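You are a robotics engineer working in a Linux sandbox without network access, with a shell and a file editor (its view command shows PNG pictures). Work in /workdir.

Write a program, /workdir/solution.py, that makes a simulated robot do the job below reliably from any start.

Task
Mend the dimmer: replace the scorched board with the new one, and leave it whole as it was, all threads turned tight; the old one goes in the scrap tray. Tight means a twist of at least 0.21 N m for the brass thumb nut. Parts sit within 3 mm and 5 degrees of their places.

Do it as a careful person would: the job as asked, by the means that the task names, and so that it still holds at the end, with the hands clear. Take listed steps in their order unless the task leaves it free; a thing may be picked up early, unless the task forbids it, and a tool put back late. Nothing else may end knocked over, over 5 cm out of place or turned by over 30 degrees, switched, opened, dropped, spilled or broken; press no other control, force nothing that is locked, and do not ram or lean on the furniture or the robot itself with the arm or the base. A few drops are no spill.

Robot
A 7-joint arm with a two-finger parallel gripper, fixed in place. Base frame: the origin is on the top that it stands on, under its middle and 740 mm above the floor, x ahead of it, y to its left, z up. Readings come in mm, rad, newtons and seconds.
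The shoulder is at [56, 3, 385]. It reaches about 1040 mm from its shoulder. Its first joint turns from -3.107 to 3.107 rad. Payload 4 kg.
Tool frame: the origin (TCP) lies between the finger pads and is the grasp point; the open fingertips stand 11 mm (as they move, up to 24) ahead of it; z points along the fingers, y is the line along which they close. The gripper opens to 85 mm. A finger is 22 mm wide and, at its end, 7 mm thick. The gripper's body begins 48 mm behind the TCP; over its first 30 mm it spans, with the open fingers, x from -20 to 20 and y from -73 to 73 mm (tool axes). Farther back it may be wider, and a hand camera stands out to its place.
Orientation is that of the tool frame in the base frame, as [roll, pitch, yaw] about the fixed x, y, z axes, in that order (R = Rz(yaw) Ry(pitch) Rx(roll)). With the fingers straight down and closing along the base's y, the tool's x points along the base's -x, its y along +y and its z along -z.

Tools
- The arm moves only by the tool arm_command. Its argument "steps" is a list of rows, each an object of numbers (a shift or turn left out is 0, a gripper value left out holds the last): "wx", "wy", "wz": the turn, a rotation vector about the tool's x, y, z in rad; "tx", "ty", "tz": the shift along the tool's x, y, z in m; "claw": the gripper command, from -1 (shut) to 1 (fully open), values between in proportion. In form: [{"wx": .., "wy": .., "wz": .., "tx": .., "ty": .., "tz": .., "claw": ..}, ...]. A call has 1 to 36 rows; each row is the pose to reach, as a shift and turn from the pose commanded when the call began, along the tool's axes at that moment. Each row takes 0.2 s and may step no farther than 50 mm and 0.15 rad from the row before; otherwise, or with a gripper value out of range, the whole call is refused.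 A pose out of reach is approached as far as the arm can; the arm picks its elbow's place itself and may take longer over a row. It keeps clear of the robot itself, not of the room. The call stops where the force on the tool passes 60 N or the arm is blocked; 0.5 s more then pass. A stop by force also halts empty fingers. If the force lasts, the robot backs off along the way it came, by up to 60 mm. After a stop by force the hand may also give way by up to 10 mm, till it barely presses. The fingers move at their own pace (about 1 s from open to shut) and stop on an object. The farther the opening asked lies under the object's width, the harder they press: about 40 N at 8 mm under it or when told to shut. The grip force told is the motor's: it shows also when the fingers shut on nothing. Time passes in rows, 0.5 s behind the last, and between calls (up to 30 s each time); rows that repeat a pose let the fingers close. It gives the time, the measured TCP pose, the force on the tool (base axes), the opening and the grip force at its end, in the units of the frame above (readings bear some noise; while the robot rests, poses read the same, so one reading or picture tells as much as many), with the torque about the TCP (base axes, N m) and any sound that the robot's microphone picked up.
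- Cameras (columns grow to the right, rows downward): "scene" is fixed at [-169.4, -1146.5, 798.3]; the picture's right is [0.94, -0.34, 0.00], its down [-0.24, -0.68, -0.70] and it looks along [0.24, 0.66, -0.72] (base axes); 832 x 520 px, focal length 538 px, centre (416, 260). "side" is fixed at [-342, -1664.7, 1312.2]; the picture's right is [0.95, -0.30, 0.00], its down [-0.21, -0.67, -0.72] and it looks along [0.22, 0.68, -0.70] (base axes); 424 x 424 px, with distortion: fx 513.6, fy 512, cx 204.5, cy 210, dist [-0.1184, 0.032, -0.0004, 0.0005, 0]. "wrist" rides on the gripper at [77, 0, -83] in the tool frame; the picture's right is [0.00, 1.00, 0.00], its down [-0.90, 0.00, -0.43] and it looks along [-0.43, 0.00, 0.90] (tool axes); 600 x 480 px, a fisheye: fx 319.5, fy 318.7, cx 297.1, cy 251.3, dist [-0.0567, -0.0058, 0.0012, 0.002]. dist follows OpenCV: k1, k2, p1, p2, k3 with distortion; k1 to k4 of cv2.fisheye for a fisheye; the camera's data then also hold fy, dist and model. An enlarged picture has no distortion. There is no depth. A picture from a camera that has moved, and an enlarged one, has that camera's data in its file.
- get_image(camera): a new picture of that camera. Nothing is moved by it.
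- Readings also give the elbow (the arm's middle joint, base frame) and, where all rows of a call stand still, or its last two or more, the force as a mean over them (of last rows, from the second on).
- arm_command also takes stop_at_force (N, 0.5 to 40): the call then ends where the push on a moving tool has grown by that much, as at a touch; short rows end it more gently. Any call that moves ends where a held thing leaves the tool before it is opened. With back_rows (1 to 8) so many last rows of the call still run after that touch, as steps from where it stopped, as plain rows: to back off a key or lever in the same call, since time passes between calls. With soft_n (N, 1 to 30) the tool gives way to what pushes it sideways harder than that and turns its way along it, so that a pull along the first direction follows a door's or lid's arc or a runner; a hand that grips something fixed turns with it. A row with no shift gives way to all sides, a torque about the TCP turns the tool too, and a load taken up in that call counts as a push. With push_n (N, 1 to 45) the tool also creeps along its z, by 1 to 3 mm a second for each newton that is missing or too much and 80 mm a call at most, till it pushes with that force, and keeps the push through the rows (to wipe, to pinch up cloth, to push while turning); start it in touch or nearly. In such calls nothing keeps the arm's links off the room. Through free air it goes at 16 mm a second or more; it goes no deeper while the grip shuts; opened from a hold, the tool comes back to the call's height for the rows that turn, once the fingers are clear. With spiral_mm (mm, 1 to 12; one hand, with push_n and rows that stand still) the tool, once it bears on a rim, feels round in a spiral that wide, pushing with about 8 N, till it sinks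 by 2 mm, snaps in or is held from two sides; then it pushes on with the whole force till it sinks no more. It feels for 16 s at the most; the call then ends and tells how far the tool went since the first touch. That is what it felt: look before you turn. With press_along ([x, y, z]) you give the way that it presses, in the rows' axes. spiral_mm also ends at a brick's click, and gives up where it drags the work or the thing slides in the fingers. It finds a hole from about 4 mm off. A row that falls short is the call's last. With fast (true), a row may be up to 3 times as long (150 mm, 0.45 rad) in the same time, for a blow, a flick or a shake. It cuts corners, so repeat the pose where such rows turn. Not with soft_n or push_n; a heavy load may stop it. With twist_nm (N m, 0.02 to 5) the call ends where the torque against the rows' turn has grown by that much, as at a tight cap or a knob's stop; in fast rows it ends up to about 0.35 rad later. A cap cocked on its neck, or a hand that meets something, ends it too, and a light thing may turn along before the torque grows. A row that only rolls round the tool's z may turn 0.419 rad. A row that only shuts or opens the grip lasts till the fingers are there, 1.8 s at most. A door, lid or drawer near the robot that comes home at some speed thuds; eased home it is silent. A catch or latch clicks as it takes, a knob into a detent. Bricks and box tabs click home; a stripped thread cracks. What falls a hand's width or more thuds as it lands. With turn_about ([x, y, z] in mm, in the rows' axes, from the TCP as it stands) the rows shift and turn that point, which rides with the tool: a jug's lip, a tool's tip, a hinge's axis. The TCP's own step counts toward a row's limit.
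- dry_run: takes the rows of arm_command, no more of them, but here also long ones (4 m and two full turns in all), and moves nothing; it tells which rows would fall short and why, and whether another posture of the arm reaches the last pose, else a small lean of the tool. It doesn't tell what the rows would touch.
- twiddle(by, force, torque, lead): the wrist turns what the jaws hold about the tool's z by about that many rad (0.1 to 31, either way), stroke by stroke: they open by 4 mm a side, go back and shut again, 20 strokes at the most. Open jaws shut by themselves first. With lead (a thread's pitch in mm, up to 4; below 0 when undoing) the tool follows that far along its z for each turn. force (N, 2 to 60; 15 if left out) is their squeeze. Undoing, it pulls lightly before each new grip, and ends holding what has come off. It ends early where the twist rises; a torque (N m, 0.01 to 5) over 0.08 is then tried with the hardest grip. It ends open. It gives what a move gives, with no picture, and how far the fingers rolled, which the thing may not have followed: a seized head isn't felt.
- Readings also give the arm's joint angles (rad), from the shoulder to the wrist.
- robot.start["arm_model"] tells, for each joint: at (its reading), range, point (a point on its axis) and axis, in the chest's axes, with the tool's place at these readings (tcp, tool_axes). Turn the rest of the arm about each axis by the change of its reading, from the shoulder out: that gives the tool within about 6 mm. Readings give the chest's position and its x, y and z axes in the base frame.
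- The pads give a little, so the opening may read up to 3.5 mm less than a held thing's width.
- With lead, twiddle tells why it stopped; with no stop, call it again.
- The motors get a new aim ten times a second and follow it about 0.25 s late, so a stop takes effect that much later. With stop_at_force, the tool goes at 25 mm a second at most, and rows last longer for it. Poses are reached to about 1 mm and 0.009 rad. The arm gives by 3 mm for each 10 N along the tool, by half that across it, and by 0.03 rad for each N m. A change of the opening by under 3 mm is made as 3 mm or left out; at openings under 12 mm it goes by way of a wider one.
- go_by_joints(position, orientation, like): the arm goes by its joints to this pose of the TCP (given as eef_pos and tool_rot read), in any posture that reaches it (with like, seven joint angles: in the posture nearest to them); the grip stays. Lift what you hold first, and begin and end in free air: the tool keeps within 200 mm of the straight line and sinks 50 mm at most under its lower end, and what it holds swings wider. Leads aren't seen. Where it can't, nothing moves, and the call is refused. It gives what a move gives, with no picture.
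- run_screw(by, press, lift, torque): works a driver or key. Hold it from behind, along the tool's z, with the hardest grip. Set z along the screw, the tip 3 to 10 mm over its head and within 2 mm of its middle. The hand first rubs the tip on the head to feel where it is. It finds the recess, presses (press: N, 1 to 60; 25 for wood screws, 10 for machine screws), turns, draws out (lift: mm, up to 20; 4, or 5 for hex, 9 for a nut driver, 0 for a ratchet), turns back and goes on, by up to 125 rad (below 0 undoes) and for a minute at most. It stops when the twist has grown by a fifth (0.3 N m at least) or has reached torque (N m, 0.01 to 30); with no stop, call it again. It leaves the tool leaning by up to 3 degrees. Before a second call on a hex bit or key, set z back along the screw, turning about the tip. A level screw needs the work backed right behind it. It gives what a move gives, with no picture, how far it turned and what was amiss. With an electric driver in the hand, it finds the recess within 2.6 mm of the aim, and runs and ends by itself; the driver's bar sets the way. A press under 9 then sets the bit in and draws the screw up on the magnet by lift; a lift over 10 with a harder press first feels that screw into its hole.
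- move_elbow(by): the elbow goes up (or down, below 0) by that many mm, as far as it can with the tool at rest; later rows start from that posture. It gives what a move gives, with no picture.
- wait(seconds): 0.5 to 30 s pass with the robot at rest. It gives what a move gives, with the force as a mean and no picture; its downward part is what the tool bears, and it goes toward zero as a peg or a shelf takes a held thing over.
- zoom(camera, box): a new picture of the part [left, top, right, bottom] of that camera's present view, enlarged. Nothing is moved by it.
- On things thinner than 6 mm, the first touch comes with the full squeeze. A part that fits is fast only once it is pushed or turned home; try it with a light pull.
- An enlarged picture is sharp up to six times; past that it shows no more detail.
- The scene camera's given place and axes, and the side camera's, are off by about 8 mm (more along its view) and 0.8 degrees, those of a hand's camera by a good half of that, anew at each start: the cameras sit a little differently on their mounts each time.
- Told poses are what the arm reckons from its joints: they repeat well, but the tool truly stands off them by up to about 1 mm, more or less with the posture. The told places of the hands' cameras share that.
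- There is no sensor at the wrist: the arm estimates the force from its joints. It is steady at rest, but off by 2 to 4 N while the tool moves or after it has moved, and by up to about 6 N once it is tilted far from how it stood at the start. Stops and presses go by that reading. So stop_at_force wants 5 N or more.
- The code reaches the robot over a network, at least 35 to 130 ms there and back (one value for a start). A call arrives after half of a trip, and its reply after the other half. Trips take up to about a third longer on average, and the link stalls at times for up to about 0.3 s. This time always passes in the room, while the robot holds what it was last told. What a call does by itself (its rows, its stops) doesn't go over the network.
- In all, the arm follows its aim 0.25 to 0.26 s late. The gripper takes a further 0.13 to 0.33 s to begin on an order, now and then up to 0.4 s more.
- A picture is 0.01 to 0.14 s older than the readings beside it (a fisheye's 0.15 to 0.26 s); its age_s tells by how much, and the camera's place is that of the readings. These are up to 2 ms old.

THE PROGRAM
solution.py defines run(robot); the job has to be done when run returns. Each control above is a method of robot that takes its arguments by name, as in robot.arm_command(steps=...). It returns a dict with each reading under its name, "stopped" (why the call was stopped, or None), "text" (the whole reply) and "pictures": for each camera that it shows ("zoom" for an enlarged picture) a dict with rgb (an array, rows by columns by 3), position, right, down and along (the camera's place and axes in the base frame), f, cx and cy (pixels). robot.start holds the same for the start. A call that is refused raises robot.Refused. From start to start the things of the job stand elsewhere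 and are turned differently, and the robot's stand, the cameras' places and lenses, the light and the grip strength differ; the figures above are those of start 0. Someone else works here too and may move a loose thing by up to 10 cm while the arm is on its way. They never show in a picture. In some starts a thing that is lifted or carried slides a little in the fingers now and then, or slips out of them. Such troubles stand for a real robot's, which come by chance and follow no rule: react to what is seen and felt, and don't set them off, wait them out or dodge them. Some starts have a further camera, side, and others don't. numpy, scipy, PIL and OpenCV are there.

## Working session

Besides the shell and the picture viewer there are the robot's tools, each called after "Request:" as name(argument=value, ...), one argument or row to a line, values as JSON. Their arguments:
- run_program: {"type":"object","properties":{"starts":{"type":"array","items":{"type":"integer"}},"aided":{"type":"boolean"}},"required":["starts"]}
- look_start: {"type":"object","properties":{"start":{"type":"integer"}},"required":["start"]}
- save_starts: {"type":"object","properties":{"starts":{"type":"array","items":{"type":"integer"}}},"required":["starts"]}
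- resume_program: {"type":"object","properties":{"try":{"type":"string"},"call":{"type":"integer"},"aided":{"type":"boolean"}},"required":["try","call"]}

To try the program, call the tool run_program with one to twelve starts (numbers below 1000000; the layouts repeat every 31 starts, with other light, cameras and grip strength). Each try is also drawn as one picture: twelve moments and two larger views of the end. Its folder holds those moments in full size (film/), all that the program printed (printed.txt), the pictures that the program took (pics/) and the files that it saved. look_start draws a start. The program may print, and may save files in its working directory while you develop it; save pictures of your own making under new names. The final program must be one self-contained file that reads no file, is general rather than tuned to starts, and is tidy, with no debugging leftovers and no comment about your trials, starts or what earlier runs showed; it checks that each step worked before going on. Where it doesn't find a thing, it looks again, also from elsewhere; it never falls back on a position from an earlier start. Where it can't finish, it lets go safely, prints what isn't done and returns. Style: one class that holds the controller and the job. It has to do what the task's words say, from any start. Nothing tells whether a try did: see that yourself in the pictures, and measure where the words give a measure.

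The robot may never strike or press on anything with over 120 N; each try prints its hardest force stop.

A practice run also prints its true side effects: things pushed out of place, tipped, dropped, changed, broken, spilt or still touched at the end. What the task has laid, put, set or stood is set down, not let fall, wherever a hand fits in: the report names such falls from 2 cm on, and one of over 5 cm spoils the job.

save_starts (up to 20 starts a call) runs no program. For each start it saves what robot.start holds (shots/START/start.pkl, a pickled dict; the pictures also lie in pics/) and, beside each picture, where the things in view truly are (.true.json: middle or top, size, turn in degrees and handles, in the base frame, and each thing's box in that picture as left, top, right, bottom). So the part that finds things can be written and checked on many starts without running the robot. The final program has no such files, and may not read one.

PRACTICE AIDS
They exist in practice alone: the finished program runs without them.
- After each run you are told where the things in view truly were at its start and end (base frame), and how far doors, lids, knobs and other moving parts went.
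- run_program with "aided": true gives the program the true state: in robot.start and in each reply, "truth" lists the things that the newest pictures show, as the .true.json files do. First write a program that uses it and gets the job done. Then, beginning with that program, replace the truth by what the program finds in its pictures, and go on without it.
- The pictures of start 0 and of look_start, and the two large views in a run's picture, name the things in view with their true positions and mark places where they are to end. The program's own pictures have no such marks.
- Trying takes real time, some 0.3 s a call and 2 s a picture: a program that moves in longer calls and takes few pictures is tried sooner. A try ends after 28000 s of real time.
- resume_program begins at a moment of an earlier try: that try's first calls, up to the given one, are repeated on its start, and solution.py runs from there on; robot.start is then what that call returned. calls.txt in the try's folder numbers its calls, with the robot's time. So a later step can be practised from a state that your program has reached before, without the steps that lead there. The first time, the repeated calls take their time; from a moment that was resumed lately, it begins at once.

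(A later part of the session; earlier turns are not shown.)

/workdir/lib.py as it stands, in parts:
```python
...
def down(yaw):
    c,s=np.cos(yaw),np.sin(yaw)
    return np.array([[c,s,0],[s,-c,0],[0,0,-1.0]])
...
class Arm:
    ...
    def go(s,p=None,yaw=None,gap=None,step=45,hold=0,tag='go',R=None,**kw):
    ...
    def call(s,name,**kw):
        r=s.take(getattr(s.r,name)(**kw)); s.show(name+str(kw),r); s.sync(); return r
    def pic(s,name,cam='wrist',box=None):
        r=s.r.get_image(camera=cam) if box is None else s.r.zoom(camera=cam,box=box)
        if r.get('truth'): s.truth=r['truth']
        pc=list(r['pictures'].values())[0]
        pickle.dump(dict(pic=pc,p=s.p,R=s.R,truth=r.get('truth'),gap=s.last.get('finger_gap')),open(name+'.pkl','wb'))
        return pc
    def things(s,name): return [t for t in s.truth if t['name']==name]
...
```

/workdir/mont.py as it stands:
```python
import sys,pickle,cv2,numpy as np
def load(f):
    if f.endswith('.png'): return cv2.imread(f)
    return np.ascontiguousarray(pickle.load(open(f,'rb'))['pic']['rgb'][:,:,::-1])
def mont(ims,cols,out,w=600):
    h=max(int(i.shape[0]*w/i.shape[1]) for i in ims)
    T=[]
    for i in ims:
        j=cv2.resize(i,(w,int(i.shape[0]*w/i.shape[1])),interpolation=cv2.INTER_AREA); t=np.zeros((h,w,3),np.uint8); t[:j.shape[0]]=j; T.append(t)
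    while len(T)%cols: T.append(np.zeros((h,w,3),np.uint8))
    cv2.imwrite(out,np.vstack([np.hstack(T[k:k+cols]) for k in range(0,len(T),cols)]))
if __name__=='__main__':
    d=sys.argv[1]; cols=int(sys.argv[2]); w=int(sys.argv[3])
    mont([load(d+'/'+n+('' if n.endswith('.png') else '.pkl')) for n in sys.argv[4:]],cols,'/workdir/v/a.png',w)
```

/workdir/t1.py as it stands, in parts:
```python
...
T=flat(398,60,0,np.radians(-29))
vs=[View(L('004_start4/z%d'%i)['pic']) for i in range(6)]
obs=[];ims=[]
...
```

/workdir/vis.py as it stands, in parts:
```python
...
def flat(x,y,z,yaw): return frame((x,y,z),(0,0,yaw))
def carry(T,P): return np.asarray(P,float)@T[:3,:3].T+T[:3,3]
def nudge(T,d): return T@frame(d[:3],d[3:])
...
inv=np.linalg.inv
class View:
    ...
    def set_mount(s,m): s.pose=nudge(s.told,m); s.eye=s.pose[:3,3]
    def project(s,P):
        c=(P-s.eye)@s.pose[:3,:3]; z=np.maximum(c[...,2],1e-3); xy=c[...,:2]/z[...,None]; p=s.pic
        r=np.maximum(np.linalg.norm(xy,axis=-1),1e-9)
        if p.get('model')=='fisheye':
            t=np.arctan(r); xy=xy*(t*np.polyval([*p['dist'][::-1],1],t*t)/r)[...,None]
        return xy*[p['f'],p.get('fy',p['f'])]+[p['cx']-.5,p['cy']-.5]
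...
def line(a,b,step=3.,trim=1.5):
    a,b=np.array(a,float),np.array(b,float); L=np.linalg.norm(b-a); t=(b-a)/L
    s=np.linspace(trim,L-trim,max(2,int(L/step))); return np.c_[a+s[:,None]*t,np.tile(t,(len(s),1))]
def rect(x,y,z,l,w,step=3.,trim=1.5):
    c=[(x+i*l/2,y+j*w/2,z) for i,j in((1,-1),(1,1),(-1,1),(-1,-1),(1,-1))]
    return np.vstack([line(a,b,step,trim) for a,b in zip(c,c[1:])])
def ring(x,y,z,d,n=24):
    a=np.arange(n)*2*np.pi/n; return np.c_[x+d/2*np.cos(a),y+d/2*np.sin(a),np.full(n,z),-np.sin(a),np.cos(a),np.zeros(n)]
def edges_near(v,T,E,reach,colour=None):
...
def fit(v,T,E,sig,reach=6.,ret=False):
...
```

```bash
cd /workdir; cat > t2.py <<'EOF'
from vis import *
import pickle
from mont import mont
L=lambda f:pickle.load(open('runs/'+f+'.pkl','rb'))
M=np.array([.711,-2.983,2.749,-.0052,-.0192,-.0041])
V=lambda f:View(L(f)['pic'],M)
T=flat(396.45,60,0,np.radians(-29.4))
def plan(v,T,z,xr,yr,k=5):
    X,Y=np.meshgrid(np.arange(xr[0],xr[1],1/k),np.arange(yr[1],yr[0],-1/k))
    uv=v.project(carry(T,np.stack([X,Y,np.full_like(X,z)],-1))).astype(np.float32)
    im=np.ascontiguousarray(cv2.remap(v.pic['rgb'],uv,None,cv2.INTER_CUBIC)[:,:,::-1])
    for x in range(-150,151,10):
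        u=int((x-xr[0])*k); cv2.line(im,(u,0),(u,im.shape[0]),(255,255,0),1) if x%20==0 else 0; cv2.putText(im,str(x),(u+2,12),0,.35,(0,0,255))
    for y in range(-100,101,10):
        u=int((yr[1]-y)*k); cv2.line(im,(0,u),(im.shape[1],u),(255,255,0),1) if y%20==0 else 0; cv2.putText(im,str(y),(2,u-2),0,.35,(0,0,255))
    return im
if __name__=='__main__':
    a,b=V('007_start4/z6'),V('007_start4/z7')
    ims=[plan(v,T,z,(-100,100),(-36,36),4.5) for z in (36,44,53) for v in (a,b)]
    cv2.imwrite('v/a.png',np.vstack([np.hstack(ims[i:i+2]) for i in (0,2,4)]))
EOF
python3 t2.py
```

```text
(no output)
```

View /workdir/v/a.png

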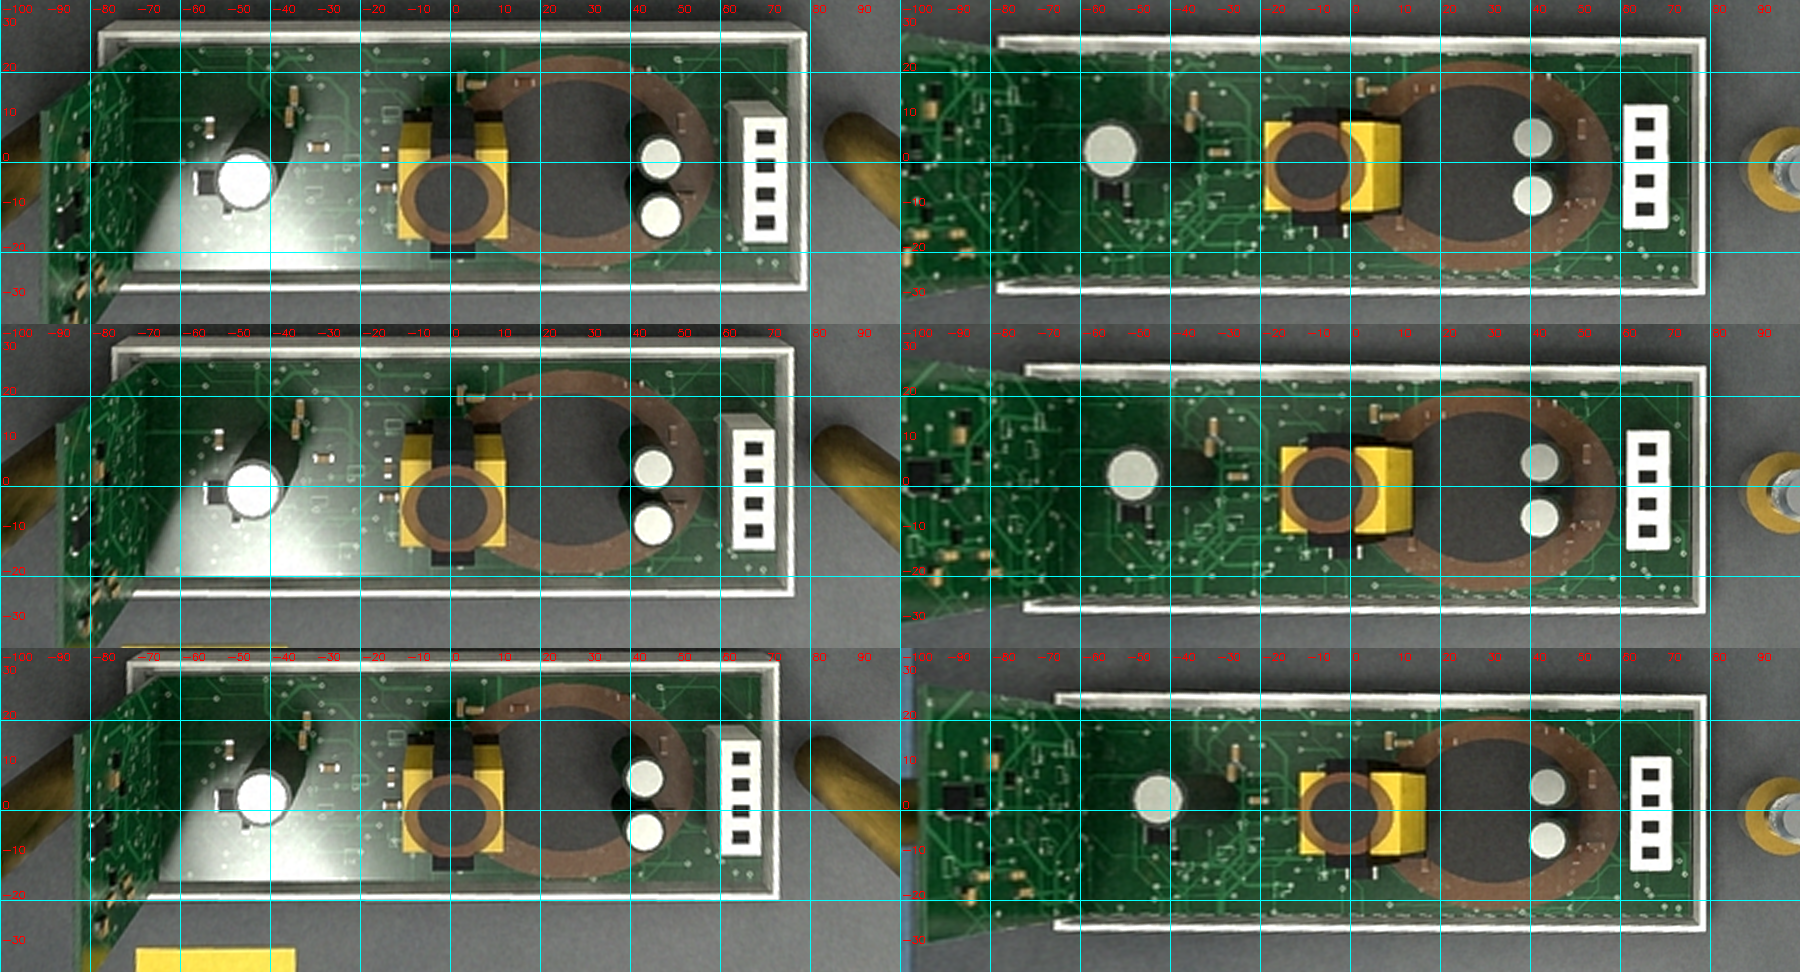

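```bash
cd /workdir; cat > t3.py <<'EOF'
from t2 import *
def measure(views,T,kind,p0,free,reach=1.2,name=''):
    p=np.array(p0,float); n0=[p0[3],p0[-1]]
    def mk(p):
        if kind=='ring': return ring(*p,n=32)
        E=rect(0,0,0,n0[0],n0[1],1.5,1.); E[:,0]*=p[3]/n0[0]; E[:,1]*=p[4]/n0[1]; E[:,:3]+=p[:3]; return E
    Ts=T if isinstance(T,list) else [T]*len(views)
    for it in range(5):
        obs=[]
        for v,T_ in zip(views,Ts):
            uv,n,mm,off,st=edges_near(v,T_,mk(p),reach)
            a=st*np.exp(-.5*(off/(reach*.7))**2); j=a.argmax(1); i=np.arange(len(j)); g=a[i,j]>.25
            obs.append((g,uv+n*(off[i,j]/mm)[:,None],n*mm[:,None]))
        def res(x):
            q=p.copy(); q[free]=x; E=mk(q)
            return np.concatenate([((v.project(carry(T_,E[:,:3]))-uv)*n).sum(1)[g] for v,T_,(g,uv,n) in zip(views,Ts,obs)])
        r=least_squares(res,p[free],loss='cauchy',f_scale=.2); p[free]=r.x
    print(name,np.round(p,2),'mad %.2f'%np.median(np.abs(r.fun)),len(r.fun)); return p
if __name__=='__main__':
    vs=[V('010_start4/c0'),V('010_start4/c1'),V('010_start4/b0'),V('010_start4/b1')]
    A=[0,1,2,3,4]
    measure(vs,T,'rect',[0,0,36,157,57],A,name='nest outer')
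    measure(vs,T,'rect',[0,0,36,154,54],A,.7,name='nest inner')
    measure(vs[:2],T,'rect',[0,0,24,250,116],[0,1,3,4],2,name='base')
    measure(vs[:2],T,'rect',[-50,-50.5,24,36,9],A,2,name='label')
    for x in(94,-94):
        measure(vs[:2],T,'ring',[x,0,79,16],A[:4],name='post')
        measure(vs[:2],T,'ring',[x,0,113,6],A[:4],.8,name='tip')
    vs=[V('007_start4/z6'),V('007_start4/z7'),V('007_start4/z6b')]
    p=measure(vs,T,'rect',[0,0,36,157,57],A,name='nest outer')
    T2=nudge(T,[p[0],p[1],0,0,0,0]); Ts=[T2]*3+[T]; vs.append(V('010_start4/b0'))
    measure(vs,Ts,'rect',[66,0,45,9,26],A,name='terminal')
    measure(vs,Ts,'ring',[43,6,49,8],A[:4],name='cap')
    measure(vs,Ts,'ring',[43,-6,49,8],A[:4],name='cap')
    measure(vs,Ts,'ring',[-42,3,54,10.5],A[:4],name='cap')
    measure(vs,Ts,'rect',[0,0,53,22,18],A,name='yellow')
    measure(vs,Ts,'rect',[0,0,56,9,24],A,name='core')
    measure(vs,Ts,'rect',[0,0,31.6,150,50],[0,1,3,4],name='pcb')
    vs=[V('007_start4/z1'),V('007_start4/z2')]
    measure(vs,T,'rect',[0,0,91,210,24],A,2,name='bar')
    vs=[V('006_start4/z3'),V('006_start4/z4'),V('006_start4/z5')]
    measure(vs,T,'rect',[0,0,95,230,86],A,2,name='cover')
    measure(vs[:2],T,'rect',[0,0,117,76,18],[0,1,3,4],2,name='handle')
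    measure(vs[2:],T,'ring',[94,0,95,11],[0,1,3],1,name='hole')
    vs=[V('004_start4/z%d'%i) for i in range(6)]
    for x in(94,-94):
        measure(vs,T,'ring',[x,0,111,30],A[:4],name='nut'); measure(vs,T,'ring',[x,0,111,9],A[:4],name='nut hole')
    d=L('007_start4/w4'); v=V('007_start4/w4'); Tb=flat(*d['p'][:2],d['p'][2]-97.7,np.arctan2(d['R'][1,0],d['R'][0,0]))
    measure([v],Tb,'ring',[94,0,91,11],[0,1,3],1.5,name='bar hole');measure([v],Tb,'rect',[0,0,91,210,24],[0,1,4],2,name='bar')
EOF
python3 t3.py
```

```text
nest outer [-4.5000e-01 -1.0000e-02  3.4270e+01  1.5791e+02  5.7610e+01] mad 0.14 1036
nest inner [-1.4500e+00  1.0000e-02  3.3690e+01  1.5651e+02  5.5010e+01] mad 0.15 703
base [ -0.53   0.77  24.   247.54 115.17] mad 0.21 887
label [ 17.44 -51.08  24.91 170.24  10.39] mad 0.08 63
post [95.09 -0.68 76.77 15.22] mad 0.18 63
tip [ 9.4960e+01 -9.0000e-02  1.1181e+02  6.0800e+00] mad 0.05 60
post [-93.98   0.71  79.44  15.  ] mad 0.07 60
tip [-93.69   0.78 113.25   6.6 ] mad 0.21 62
nest outer [ -0.67  -0.75  33.1  158.98  58.34] mad 0.09 700
terminal [66.49 -0.21 39.73  9.86 27.37] mad 0.11 130
cap [43.86  5.91 48.98  8.09] mad 0.13 128
cap [43.81 -6.14 48.88  8.12] mad 0.17 128
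cap [-41.21   3.52  53.22  10.58] mad 0.13 126
yellow [-5.000e-02 -8.000e-02  5.134e+01  2.258e+01  1.847e+01] mad 0.13 202
core [-0.75 -0.19 53.01  9.43 24.53] mad 0.15 111
pcb [-6.000e-02  2.100e-01  3.160e+01  1.513e+02  5.061e+01] mad 0.22 865
bar [-7.1000e-01  1.8000e-01  9.1290e+01  2.1024e+02  2.4000e+01] mad 0.53 620
cover [-5.2000e-01  6.0000e-02  9.6030e+01  2.2934e+02  8.5110e+01] mad 0.32 912
handle [ -0.17   0.25 117.    79.19  17.61] mad 0.19 248
hole [ 9.388e+01 -8.000e-02  9.500e+01  1.098e+01] mad 0.29 23
nut [ 9.4000e+01 -4.0000e-02  1.1083e+02  2.9080e+01] mad 0.14 128
nut hole [9.4050e+01 1.0000e-02 1.1075e+02 8.8500e+00] mad 0.35 128
nut [-94.12  -0.2  110.73  29.54] mad 0.17 185
nut hole [-94.04  -0.21 111.22   8.81] mad 0.21 189
bar hole [93.47 -1.62 91.    9.73] mad 0.02 32
bar [-7.000e-01 -6.000e-02  9.100e+01  2.100e+02  2.451e+01] mad 0.31 295
```

```bash
cd /workdir; cat > solution.py <<'EOF'
import sys,os; sys.path.insert(0,'/workdir')
from lib import *
from vis import View,flat,carry,rect
def shot(a,name,P):
    c=a.w; v=View(dict(c,position=a.p+a.R@a.off[0],right=a.R@a.off[1],down=a.R@a.off[2],along=a.R@a.off[3]))
    uv=v.project(P); lo=np.clip(uv.min(0)-10,0,[600,480]); hi=np.clip(uv.max(0)+10,0,[600,480])
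    a.pic(name,box=[int(x) for x in np.r_[lo,hi]])
def run(robot):
    a=Arm(robot); c=a.w=robot.start['pictures']['wrist']
    a.off=[a.R.T@(c['position']-a.p)]+[a.R.T@c[k] for k in('right','down','along')]
    ch=a.things('dimmer chassis')[0]; c=np.array(ch['centre']); yaw=np.radians(ch['yaw'])
    az=np.arctan2(c[1],c[0]-60); P=carry(flat(c[0],c[1],0,yaw),rect(0,0,100,240,96)[:,:3])
    a.go([c[0],c[1],350],az); a.pic('w')
    k=0
    for dy,back,side,z in ((-2.2,20,0,200),(-1.1,20,0,200),(0,20,0,200),(1.1,20,0,200),(2.2,20,0,200),(1.1,20,70,200),(1.1,20,-70,200),(0,0,0,290),(0,20,0,155)):
        y=az+dy; p=np.array([c[0],c[1],z])+down(y)@[-back,side,0]
        a.go(p,y); shot(a,'a%d'%k,P); a.call('wait',seconds=0.5); shot(a,'b%d'%k,P); k+=1
    ch=a.things('new board')[0]; c=np.array(ch['centre']); yaw=np.radians(ch['yaw'])
    az=np.arctan2(c[1],c[0]-60); P=carry(flat(c[0],c[1],0,yaw),rect(0,0,10,170,70)[:,:3])
    a.go(a.cp+[0,0,50])
    for k,dy in enumerate((-1.6,0,1.6)):
        y=az+dy; p=np.array([c[0],c[1],150])+down(y)@[-20,0,0]
        a.go(p+[0,0,40],y); a.go(p,hold=2); shot(a,'n%d'%k,P); a.go(p+[0,0,40])
EOF
```

```text
(no output)
```

Request:
run_program(
  starts=[15,25,9],
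  aided=true,
)

```text
start 15: the program ran to its end; ended at 53 s after 51 calls; force stops 0; side effects: none; picture: runs/011_start15/film.png
truly, at the start (base frame, mm): dimmer chassis middle [528.0, 210.0, 57.0], turned -8.0 degrees; new board middle [516.0, -1.0, 24.0], turned -26.0 degrees; vented cover middle [528.0, 210.0, 72.0], turned -8.0 degrees; brass thumb nut middle [435.0, 222.0, 103.0], turned -8.0 degrees; brass thumb nut middle [621.0, 197.0, 103.0], turned -8.0 degrees; scrap top [825.0, 220.0, 4.0], turned -18.0 degrees; leaflet middle [546.0, 431.0, 133.0], turned 2.0 degrees
truly, at the end (base frame, mm): dimmer chassis middle [528.0, 210.0, 57.0], turned -8.0 degrees; new board middle [516.0, -1.0, 24.0], turned -26.0 degrees; vented cover middle [528.0, 210.0, 72.0], turned -8.0 degrees; brass thumb nut middle [435.0, 222.0, 103.0], turned -8.0 degrees; brass thumb nut middle [621.0, 197.0, 103.0], turned -8.0 degrees; scrap top [825.0, 220.0, 4.0], turned -18.0 degrees; scrap tray middle [825.0, 220.0, 13.0], turned -18.0 degrees
p 85.3 0.1 q [0.279, 0.75, -0.218, 1.667, 0.216, 0.747, -0.178] stop None []
[34] wait{'seconds': 0.5} t 36.0 p [509.5, 201.9, 155.1] rot [-3.138, -0.002, 0.422] F [2.6, -2.4, -0.1] T [0.23, 0.25, 0.03] gap 85.3 0.0 q [0.279, 0.749, -0.22, 1.669, 0.216, 0.745, -0.178] stop None ['mean force: [2.55, -2.4, -0.02]']
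[36] go want [509.5 201.9 205.1] t 37.1 p [508.8, 202.0, 205.3] rot [-3.138, 0.0, 0.422] F [0.1, -2.3, -0.4] T [0.23, 0.01, 0.1] gap 85.3 0.0 q [0.267, 0.667, -0.241, 1.628, 0.19, 0.869, -0.157] stop None []
[37] go want [516.6  19.  190. ] t 40.4 p [516.2, 19.3, 189.8] rot [3.138, 0.003, -1.606] F [1.6, -0.1, 1.7] T [-0.02, 0.44, 0.21] gap 85.3 0.0 q [0.23, 0.623, 0.29, 1.782, -0.244, 0.777, -1.422] stop None []
[38] go want [516.6  19.  150. ] t 41.6 p [516.3, 18.5, 150.1] rot [3.138, 0.002, -1.602] F [2.5, -1.1, 2.1] T [0.14, 0.44, 0.22] gap 85.3 0.1 q [0.213, 0.695, 0.265, 1.81, -0.274, 0.675, -1.393] stop None ['mean force: [2.57, -0.88, 1.19]']
[39] go want [516.6  19.  190. ] t 42.5 p [516.4, 19.1, 190.7] rot [3.141, 0.002, -1.601] F [2.3, -0.7, 0.3] T [0.08, 0.32, 0.03] gap 85.3 0.1 q [0.236, 0.62, 0.295, 1.784, -0.248, 0.775, -1.415] stop None []
[40] go want [496.  -1. 190.] t 45.5 p [495.7, -0.9, 189.9] rot [3.136, 0.007, -0.002] F [-0.3, -2.2, 1.0] T [0.26, -0.04, 0.26] gap 85.3 0.0 q [-0.096, 0.59, -0.136, 1.84, 0.12, 0.728, -0.11] stop None []
[41] go want [496.  -1. 150.] t 46.7 p [495.6, -1.1, 150.3] rot [3.137, 0.005, -0.003] F [1.7, 0.3, 0.2] T [-0.02, 0.25, 0.21] gap 85.3 0.0 q [-0.084, 0.665, -0.119, 1.871, 0.133, 0.62, -0.124] stop None ['mean force: [1.72, 0.23, -0.37]']
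[42] go want [496.  -1. 190.] t 47.7 p [496.0, -1.0, 190.8] rot [3.136, 0.005, -0.005] F [2.4, -3.0, 3.5] T [0.39, 0.31, 0.24] gap 85.3 0.1 q [-0.094, 0.586, -0.133, 1.84, 0.117, 0.728, -0.11] stop None []
[43] go want [516.5 -21.  190. ] t 50.7 p [516.3, -20.6, 190.7] rot [-3.14, 0.002, 1.602] F [-2.1, -3.6, 1.3] T [0.42, -0.15, 0.13] gap 85.3 0.1 q [-0.426, 0.703, -0.59, 1.758, 0.506, 0.84, 1.201] stop None []
[44] go want [516.5 -21.  150. ] t 51.9 p [516.4, -20.8, 149.7] rot [-3.138, 0.002, 1.599] F [0.5, -3.2, 1.7] T [0.36, 0.06, 0.33] gap 85.3 0.0 q [-0.393, 0.77, -0.536, 1.787, 0.557, 0.744, 1.157] stop None ['mean force: [0.41, -3.12, 0.93]']
[45] go want [516.5 -21.  190. ] t 52.7 p [516.7, -20.6, 190.2] rot [-3.14, 0.002, 1.599] F [-0.7, -3.3, 1.3] T [0.49, -0.04, 0.07] gap 85.3 0.0 q [-0.424, 0.702, -0.585, 1.759, 0.504, 0.836, 1.201] stop None []

start 25: the program ran to its end; ended at 51 s after 51 calls; force stops 0; side effects: none; picture: runs/011_start25/film.png
truly, at the start (base frame, mm): dimmer chassis middle [32.0, -585.0, 57.0], turned 70.0 degrees; new board middle [-148.0, -637.0, 24.0], turned 91.0 degrees; vented cover middle [32.0, -585.0, 72.0], turned 70.0 degrees; brass thumb nut middle [1.0, -673.0, 103.0], turned 70.0 degrees; brass thumb nut middle [64.0, -496.0, 103.0], turned 70.0 degrees; scrap top [1.0, -295.0, 4.0], turned -109.0 degrees; scrap tray middle [1.0, -295.0, 13.0], turned -109.0 degrees; leaflet middle [-316.0, -395.0, 133.0], turned 83.0 degrees
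truly, at the end (base frame, mm): dimmer chassis middle [32.0, -585.0, 57.0], turned 70.0 degrees; new board middle [-148.0, -637.0, 24.0], turned 91.0 degrees; vented cover middle [32.0, -585.0, 72.0], turned 70.0 degrees; brass thumb nut middle [1.0, -673.0, 103.0], turned 70.0 degrees; brass thumb nut middle [64.0, -496.0, 103.0], turned 70.0 degrees; scrap top [1.0, -295.0, 4.0], turned -109.0 degrees; leaflet middle [-316.0, -395.0, 133.0], turned 83.0 degrees; parts bin middle [-356.0, -915.0, 63.0], turned 93.0 degrees; scrap tray middle [1.0, -295.0, 13.0], turned -109.0 degrees
onds': 0.5} t 33.3 p [32.8, -565.0, 154.5] rot [-3.138, -0.002, -1.62] F [-0.2, 2.0, 0.0] T [-0.27, -0.02, 0.07] gap 85.3 0.1 q [-1.731, 0.874, -0.201, 1.375, 0.19, 0.911, -0.136] stop None ['mean force: [-0.23, 1.97, 0.07]']
[35] go want [  32.8 -565.   204.5] t 34.3 p [33.1, -565.3, 205.0] rot [-3.138, -0.002, -1.62] F [-0.4, 0.2, -0.5] T [-0.02, -0.02, 0.0] gap 85.3 0.1 q [-1.745, 0.806, -0.23, 1.332, 0.19, 1.023, -0.134] stop None []
[36] go want [-129.2 -643.8  190. ] t 37.5 p [-129.4, -643.7, 190.0] rot [3.135, 0.0, 2.793] F [-0.3, 1.2, -2.3] T [0.0, 0.01, 0.07] gap 85.3 0.0 q [-1.784, 1.077, 0.229, 0.775, -0.208, 1.314, -1.541] stop None []
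[37] go want [-129.2 -643.8  150. ] t 38.6 p [-129.8, -643.5, 150.8] rot [3.139, -0.003, 2.796] F [-0.9, 1.4, -1.1] T [-0.24, -0.07, -0.01] gap 85.3 0.0 q [-1.778, 1.114, 0.23, 0.826, -0.216, 1.223, -1.531] stop None ['mean force: [-0.37, 0.87, -1.92]']
[38] go want [-129.2 -643.8  190. ] t 40.2 p [-129.2, -644.2, 189.4] rot [3.139, -0.003, 2.794] F [1.3, 1.9, -0.7] T [-0.35, 0.18, 0.03] gap 85.3 0.1 q [-1.778, 1.075, 0.239, 0.782, -0.215, 1.306, -1.536] stop None []
[39] go want [-141.8 -618.   190. ] t 43.9 p [-141.5, -618.5, 190.5] rot [3.136, 0.002, -1.887] F [0.4, 2.7, -1.2] T [-0.36, 0.11, -0.06] gap 85.3 0.1 q [-1.92, 1.012, -0.089, 0.913, 0.087, 1.22, -0.045] stop None []
[40] go want [-141.8 -618.   150. ] t 45.0 p [-141.9, -618.3, 150.4] rot [3.135, 0.002, -1.888] F [0.8, 2.1, -0.9] T [-0.32, 0.08, 0.02] gap 85.3 0.0 q [-1.93, 1.061, -0.115, 0.948, 0.117, 1.141, -0.063] stop None ['mean force: [0.43, 1.83, -1.67]']
[42] go want [-141.8 -618.   190. ] t 45.9 p [-142.0, -618.0, 190.0] rot [3.135, 0.002, -1.888] F [0.6, 0.8, -1.3] T [-0.13, -0.04, 0.12] gap 85.3 0.0 q [-1.929, 1.014, -0.112, 0.916, 0.108, 1.218, -0.056] stop None []
[43] go want [-167.2 -631.3  190. ] t 48.8 p [-167.1, -631.5, 191.0] rot [-3.135, 0.003, -0.286] F [1.0, 1.5, -1.0] T [-0.12, 0.2, 0.03] gap 85.3 0.0 q [-2.049, 1.115, -0.431, 0.754, 0.4, 1.339, 1.463] stop None []
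[43] go want [-167.2 -631.3  150. ] t 49.9 p [-167.7, -631.0, 150.5] rot [-3.135, 0.003, -0.288] F [-0.1, 1.4, 0.1] T [-0.16, -0.01, -0.11] gap 85.3 0.0 q [-2.051, 1.154, -0.417, 0.799, 0.405, 1.255, 1.45] stop None ['mean force: [0.12, 1.06, -1.23]']
[45] go want [-167.2 -631.3  190. ] t 50.8 p [-166.6, -631.0, 190.5] rot [-3.136, 0.003, -0.288] F [-0.3, 0.5, -1.1] T [-0.03, -0.12, 0.14] gap 85.3 0.1 q [-2.046, 1.11, -0.419, 0.763, 0.389, 1.332, 1.463] stop None []

start 9: the program ran to its end; ended at 52 s after 51 calls; force stops 0; side effects: none; picture: runs/011_start9/film.png
truly, at the start (base frame, mm): dimmer chassis middle [495.0, 111.0, 57.0], turned -30.0 degrees; new board middle [261.0, 239.0, 24.0], turned 22.0 degrees; vented cover middle [495.0, 111.0, 72.0], turned -30.0 degrees; brass thumb nut middle [413.0, 158.0, 103.0], turned -30.0 degrees; brass thumb nut middle [576.0, 64.0, 103.0], turned -30.0 degrees; scrap top [807.0, 135.0, 4.0], turned -27.0 degrees; leaflet middle [592.0, 379.0, 133.0], turned -4.0 degrees; scrap tray middle [807.0, 135.0, 13.0], turned -27.0 degrees
truly, at the end (base frame, mm): dimmer chassis middle [495.0, 111.0, 57.0], turned -30.0 degrees; new board middle [261.0, 239.0, 24.0], turned 22.0 degrees; vented cover middle [495.0, 111.0, 72.0], turned -30.0 degrees; brass thumb nut middle [413.0, 158.0, 103.0], turned -30.0 degrees; brass thumb nut middle [576.0, 64.0, 103.0], turned -30.0 degrees; scrap top [807.0, 135.0, 4.0], turned -27.0 degrees; leaflet middle [592.0, 379.0, 133.0], turned -4.0 degrees; parts bin middle [35.0, 456.0, 63.0], turned 3.0 degrees
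.209, 1.894, 0.215, 0.616, -0.194] stop None []
[35] wait{'seconds': 0.5} t 36.7 p [475.5, 106.3, 155.3] rot [-3.138, -0.002, 0.25] F [-0.2, -1.4, -0.1] T [0.12, 0.01, 0.03] gap 85.3 0.0 q [0.101, 0.651, -0.209, 1.895, 0.215, 0.616, -0.194] stop None ['mean force: [-0.16, -1.34, -0.1]']
[37] go want [475.5 106.3 205.3] t 37.8 p [475.9, 106.1, 204.8] rot [3.138, 0.002, 0.25] F [0.6, 0.1, -0.8] T [-0.04, 0.06, -0.19] gap 85.3 0.0 q [0.066, 0.562, -0.262, 1.848, 0.206, 0.761, -0.19] stop None []
[37] go want [246.1 252.3 190. ] t 40.0 p [246.5, 253.2, 189.7] rot [3.138, -0.003, -0.731] F [0.0, -0.1, -0.1] T [-0.01, 0.02, -0.02] gap 85.3 0.0 q [1.29, 0.414, 0.459, 2.248, -0.34, 0.548, -1.304] stop None []
[38] go want [246.1 252.3 150. ] t 41.2 p [246.4, 252.5, 149.8] rot [3.138, -0.003, -0.73] F [-1.0, 0.5, 0.4] T [-0.09, -0.05, -0.05] gap 85.3 0.1 q [1.201, 0.517, 0.354, 2.285, -0.443, 0.407, -1.208] stop None ['mean force: [-0.75, 0.39, -0.78]']
[40] go want [246.1 252.3 190. ] t 42.1 p [246.4, 252.5, 190.0] rot [3.14, -0.002, -0.731] F [0.1, 0.3, 0.0] T [-0.11, 0.08, -0.11] gap 85.3 0.1 q [1.288, 0.41, 0.459, 2.251, -0.346, 0.545, -1.295] stop None []
[41] go want [248.1 223.7 190. ] t 45.1 p [249.0, 224.5, 189.8] rot [3.14, 0.007, 0.867] F [0.4, 0.8, -0.1] T [-0.04, 0.12, 0.06] gap 85.3 0.0 q [0.86, 0.365, -0.01, 2.295, 0.012, 0.489, -0.014] stop None []
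[41] go want [248.1 223.7 150. ] t 46.3 p [248.6, 224.0, 150.0] rot [3.14, 0.007, 0.865] F [-0.7, -0.3, 0.6] T [0.01, -0.01, -0.01] gap 85.3 0.0 q [0.862, 0.483, -0.007, 2.335, 0.016, 0.33, -0.019] stop None ['mean force: [-0.22, -0.12, -0.39]']
[43] go want [248.1 223.7 190. ] t 47.2 p [248.5, 224.2, 190.0] rot [3.14, 0.003, 0.866] F [0.3, -0.1, -1.0] T [-0.01, 0.09, -0.13] gap 85.3 0.0 q [0.857, 0.363, -0.016, 2.3, 0.016, 0.483, -0.019] stop None []
[44] go want [276.7 226.6 190. ] t 50.2 p [277.6, 227.0, 189.9] rot [-3.136, 0.004, 2.47] F [-2.1, 0.5, 0.3] T [-0.26, -0.31, -0.03] gap 85.3 0.0 q [0.457, 0.442, -0.454, 2.222, 0.37, 0.555, 1.279] stop None []
[44] go want [276.7 226.6 150. ] t 51.5 p [276.6, 227.2, 149.4] rot [-3.135, 0.003, 2.468] F [1.0, -0.8, 1.2] T [0.07, 0.25, -0.01] gap 85.3 0.1 q [0.545, 0.541, -0.353, 2.262, 0.468, 0.414, 1.183] stop None ['mean force: [1.27, -0.63, 0.08]']
[46] go want [276.7 226.6 190. ] t 52.4 p [277.0, 227.8, 190.2] rot [-3.138, 0.005, 2.468] F [-0.2, -0.7, 0.0] T [0.17, 0.07, -0.22] gap 85.3 0.0 q [0.452, 0.442, -0.463, 2.222, 0.38, 0.555, 1.264] stop None []
```

```bash
cd /workdir; ls runs; for d in runs/011* runs/012* runs/013*; do stat -c '%y' $d/w.pkl $d/n2.pkl; done; cat > t4.py <<'EOF'
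from vis import *
import pickle,glob,sys
np.set_printoptions(suppress=True,linewidth=200)
E=np.vstack([rect(0,0,95,230,86),ring(94,0,111,29.5),ring(-94,0,111,29.5)])
for run in sorted(glob.glob('runs/01[123]_*')):
  L=lambda f:pickle.load(open(run+'/'+f+'.pkl','rb'))
  ch=[t for t in L('w')['truth'] if t['name']=='dimmer chassis'][0]
  T=flat(*ch['centre'][:2],0,np.radians(ch['yaw'])); print(run,ch['centre'],ch['yaw'])
  for pre in 'ab':
    ds=[L(pre+'%d'%i) for i in range(9)]; vs=[View(d['pic']) for d in ds]; obs=[]
    for v in vs:
        T1,q,o,g=fit(v,T,E,[8,8,5,.01,.01,.02],10,True); obs.append(o)
    def res(x):
        out=[]
        for v,(P,uv,n) in zip(vs,obs):
            v.set_mount(x[:6]); out.append(((v.project(carry(nudge(T,x[6:12]),P))-uv)*n).sum(1))
        return out
    r=least_squares(lambda x:np.r_[np.concatenate(res(x)),x[8]/1,x[9:11]/.002],np.zeros(12),x_scale=[1,1,1,.003,.003,.003]*2,loss='soft_l1',f_scale=.3)
    print(pre,np.round(r.x,4),[round(float(np.std(e)),2) for e in res(r.x)]); Tg=nudge(T,r.x[6:])
    if pre=='b':
      for v,d in zip(vs,ds):
        T1,q,o,g=fit(v,Tg,E,[8,8,1,.003,.003,.02],3,True); D=inv(Tg)@T1
        Tt=np.eye(4);Tt[:3,:3]=d['R'];Tt[:3,3]=d['p']; C=inv(Tt)@v.told
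        print('  ',np.round(carry(D,[0,0,95])-[0,0,95],2),np.round(Rotation.from_matrix(D[:3,:3]).as_rotvec(),4),round(q,2),'rms %.2f'%np.std(((v.project(carry(T1,o[0]))-o[1])*o[2]).sum(1)),np.round(C[:3,3],1),np.round(Rotation.from_matrix(C[:3,:3]).as_rotvec(),4))
EOF
python3 t4.py
```

```text
003_start19
004_start4
005_start4
006_start4
007_start4
008_start23
009_start23
010_start4
011_start15
011_start25
011_start9
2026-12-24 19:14:57.273536910 +0000
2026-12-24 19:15:38.425536910 +0000
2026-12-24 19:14:57.977536910 +0000
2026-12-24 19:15:39.201768239 +0000
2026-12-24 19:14:58.117536910 +0000
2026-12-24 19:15:39.668062518 +0000
runs/011_start15 [528.0, 210.0, 57.0] -8.0
a [-0.3582 -6.5297 -3.1221 -0.0072  0.011  -0.0023  0.0834 -0.8435 -0.0305  0.0016 -0.001   0.0048] [0.39, 0.41, 0.29, 0.49, 0.55, 0.28, 0.21, 0.43, 0.52]
b [ 0.4067 -3.2237 -7.6998 -0.0027  0.0088 -0.0051 -0.0554 -0.7512  5.2795  0.0026 -0.0003  0.0072] [0.24, 0.19, 0.15, 0.25, 0.28, 0.22, 0.21, 0.27, 0.24]
   [-0.02 -0.22  0.02] [ 0.0011  0.0009 -0.0007] 0.77 rms 0.16 [ 77.7  -0.3 -82.1] [-0.3506 -0.3497  1.5419]
   [ 0.05 -0.09  0.3 ] [-0.0009  0.0021 -0.0001] 0.94 rms 0.13 [ 77.4   0.4 -82.6] [-0.3489 -0.3509  1.5421]
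   [ 0.04 -0.03  0.03] [-0.002   0.0006  0.0004] 0.95 rms 0.14 [ 77.    1.  -82.3] [-0.3469 -0.35    1.5419]
   [-0.13 -0.24 -0.04] [ 0.0037 -0.0005 -0.0002] 0.93 rms 0.17 [ 76.2   0.4 -82.8] [-0.3468 -0.3483  1.5422]
   [ 0.06  0.27 -0.07] [-0.0008 -0.0012  0.0002] 0.95 rms 0.15 [ 76.3  -0.5 -82.4] [-0.3511 -0.3462  1.5414]
   [ 0.04 -0.4  -0.49] [ 0.0025  0.0022 -0.001 ] 0.93 rms 0.16 [ 76.2   0.  -82.2] [-0.3484 -0.347   1.5418]
   [-0.09 -0.13 -0.13] [ 0.002  -0.0031  0.0002] 0.96 rms 0.18 [ 76.3   0.3 -82.7] [-0.3469 -0.3471  1.5434]
   [-0.15  0.3   0.24] [-0.0026 -0.0021  0.0007] 0.98 rms 0.11 [ 76.9   0.5 -82.3] [-0.3476 -0.3499  1.5406]
   [0.07 0.16 0.05] [-0.0036 -0.0003  0.0004] 0.86 rms 0.19 [ 76.9   0.6 -82.5] [-0.3477 -0.348   1.5413]
runs/011_start25 [32.0, -585.0, 57.0] 70.0
a [ -3.2677   7.8916 -10.3204  -0.0067   0.0036   0.008    0.3815  -0.4469  10.7669   0.0003   0.0002   0.0055] [0.25, 0.53, 0.35, 0.72, 0.18, 0.29, 0.16, 0.42, 0.47]
b [-3.0558  3.2596 -0.8374 -0.0062  0.0028  0.0064  0.536  -0.4594 -0.0251  0.0007 -0.0012  0.0061] [0.18, 0.19, 0.13, 0.26, 0.19, 0.14, 0.18, 0.12, 0.2]
   [-0.04 -0.09 -0.29] [ 0.0015 -0.0004 -0.0003] 0.93 rms 0.19 [ 76.8  -0.8 -82.4] [-0.3486 -0.3491  1.5409]
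   [ 0.08 -0.06  0.  ] [ 0.001  -0.0014 -0.0002] 0.95 rms 0.16 [ 77.3  -0.4 -82.7] [-0.3495 -0.3485  1.5402]
   [ 0.05 -0.03 -0.05] [ 0.     -0.      0.0002] 0.95 rms 0.12 [ 77.6   0.  -82.5] [-0.3491 -0.3478  1.54  ]
   [-0.1  -0.24  0.17] [ 0.0017 -0.0002 -0.0001] 0.84 rms 0.19 [ 77.    0.9 -82.4] [-0.3499 -0.3491  1.5415]
   [0.05 0.13 0.07] [-0.0017  0.0009  0.0009] 0.94 rms 0.13 [ 76.5   0.4 -82.4] [-0.3505 -0.3497  1.5404]
   [ 0.06 -0.03  0.01] [-0.0007 -0.0013  0.0001] 0.95 rms 0.12 [ 77.    0.4 -82.6] [-0.3493 -0.3477  1.5416]
   [-0.2  -0.05  0.05] [-0.0003 -0.0003 -0.0003] 0.91 rms 0.14 [ 77.    0.9 -82.6] [-0.3493 -0.3489  1.5414]
   [ 0.05  0.03 -0.32] [-0.0005  0.0002 -0.    ] 0.97 rms 0.12 [ 77.5   0.3 -82.4] [-0.3485 -0.3479  1.5412]
   [-0.07  0.14  0.09] [-0.0011  0.0003  0.0003] 0.9 rms 0.14 [ 77.7   0.3 -82.7] [-0.3502 -0.3482  1.5413]
runs/011_start9 [495.0, 111.0, 57.0] -30.0
a [-0.8898 -0.0119 -4.1385  0.0017  0.0063 -0.0074 -0.0575 -0.2128 -0.024   0.0003 -0.0039  0.0067] [0.33, 0.43, 0.31, 0.29, 0.16, 0.21, 0.34, 0.26, 0.41]
b [ 0.3404  0.781  -4.3191  0.0044  0.001  -0.0034 -0.2308 -0.0995  0.0605  0.0021  0.0008  0.0002] [0.25, 0.14, 0.22, 0.18, 0.25, 0.17, 0.17, 0.18, 0.19]
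   [ 0.21 -0.17  0.08] [0.0002 0.001  0.0004] 0.84 rms 0.20 [ 76.7  -0.9 -82.5] [-0.3493 -0.3491  1.5427]
   [-0.06  0.01  0.06] [-0.0014  0.0007  0.0004] 0.95 rms 0.12 [ 77.2  -0.4 -82.5] [-0.3489 -0.351   1.5433]
   [-0.08  0.15 -0.02] [-0.0011 -0.0009  0.0004] 0.95 rms 0.17 [ 77.7   0.  -82.2] [-0.35   -0.3489  1.5425]
   [-0.12 -0.13 -0.06] [ 0.0024 -0.0011  0.0005] 0.9 rms 0.16 [ 77.1   0.6 -82.6] [-0.349  -0.3477  1.5418]
   [0.08 0.22 0.33] [-0.001   0.0001 -0.0001] 0.96 rms 0.13 [ 76.4   0.8 -82.7] [-0.3479 -0.3494  1.5426]
   [-0.07 -0.19 -0.25] [ 0.0033  0.0017 -0.0003] 0.95 rms 0.16 [ 77.    0.5 -82.2] [-0.348  -0.3488  1.5437]
   [ 0.09 -0.09 -0.2 ] [ 0.0001 -0.0002 -0.0009] 0.96 rms 0.16 [ 77.1   0.8 -82.2] [-0.3485 -0.3502  1.5428]
   [ 0.09 -0.03 -0.03] [-0.0016  0.0008 -0.0006] 0.93 rms 0.17 [ 77.4   0.2 -82.5] [-0.3485 -0.349   1.5423]
   [0.04 0.01 0.03] [-0.0022  0.0002  0.0002] 0.89 rms 0.18 [ 77.6   0.3 -82.3] [-0.3499 -0.3488  1.5427]stat: cannot statx 'runs/012*/w.pkl': No such file or directory
stat: cannot statx 'runs/012*/n2.pkl': No such file or directory
stat: cannot statx 'runs/013*/w.pkl': No such file or directory
stat: cannot statx 'runs/013*/n2.pkl': No such file or directory
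```

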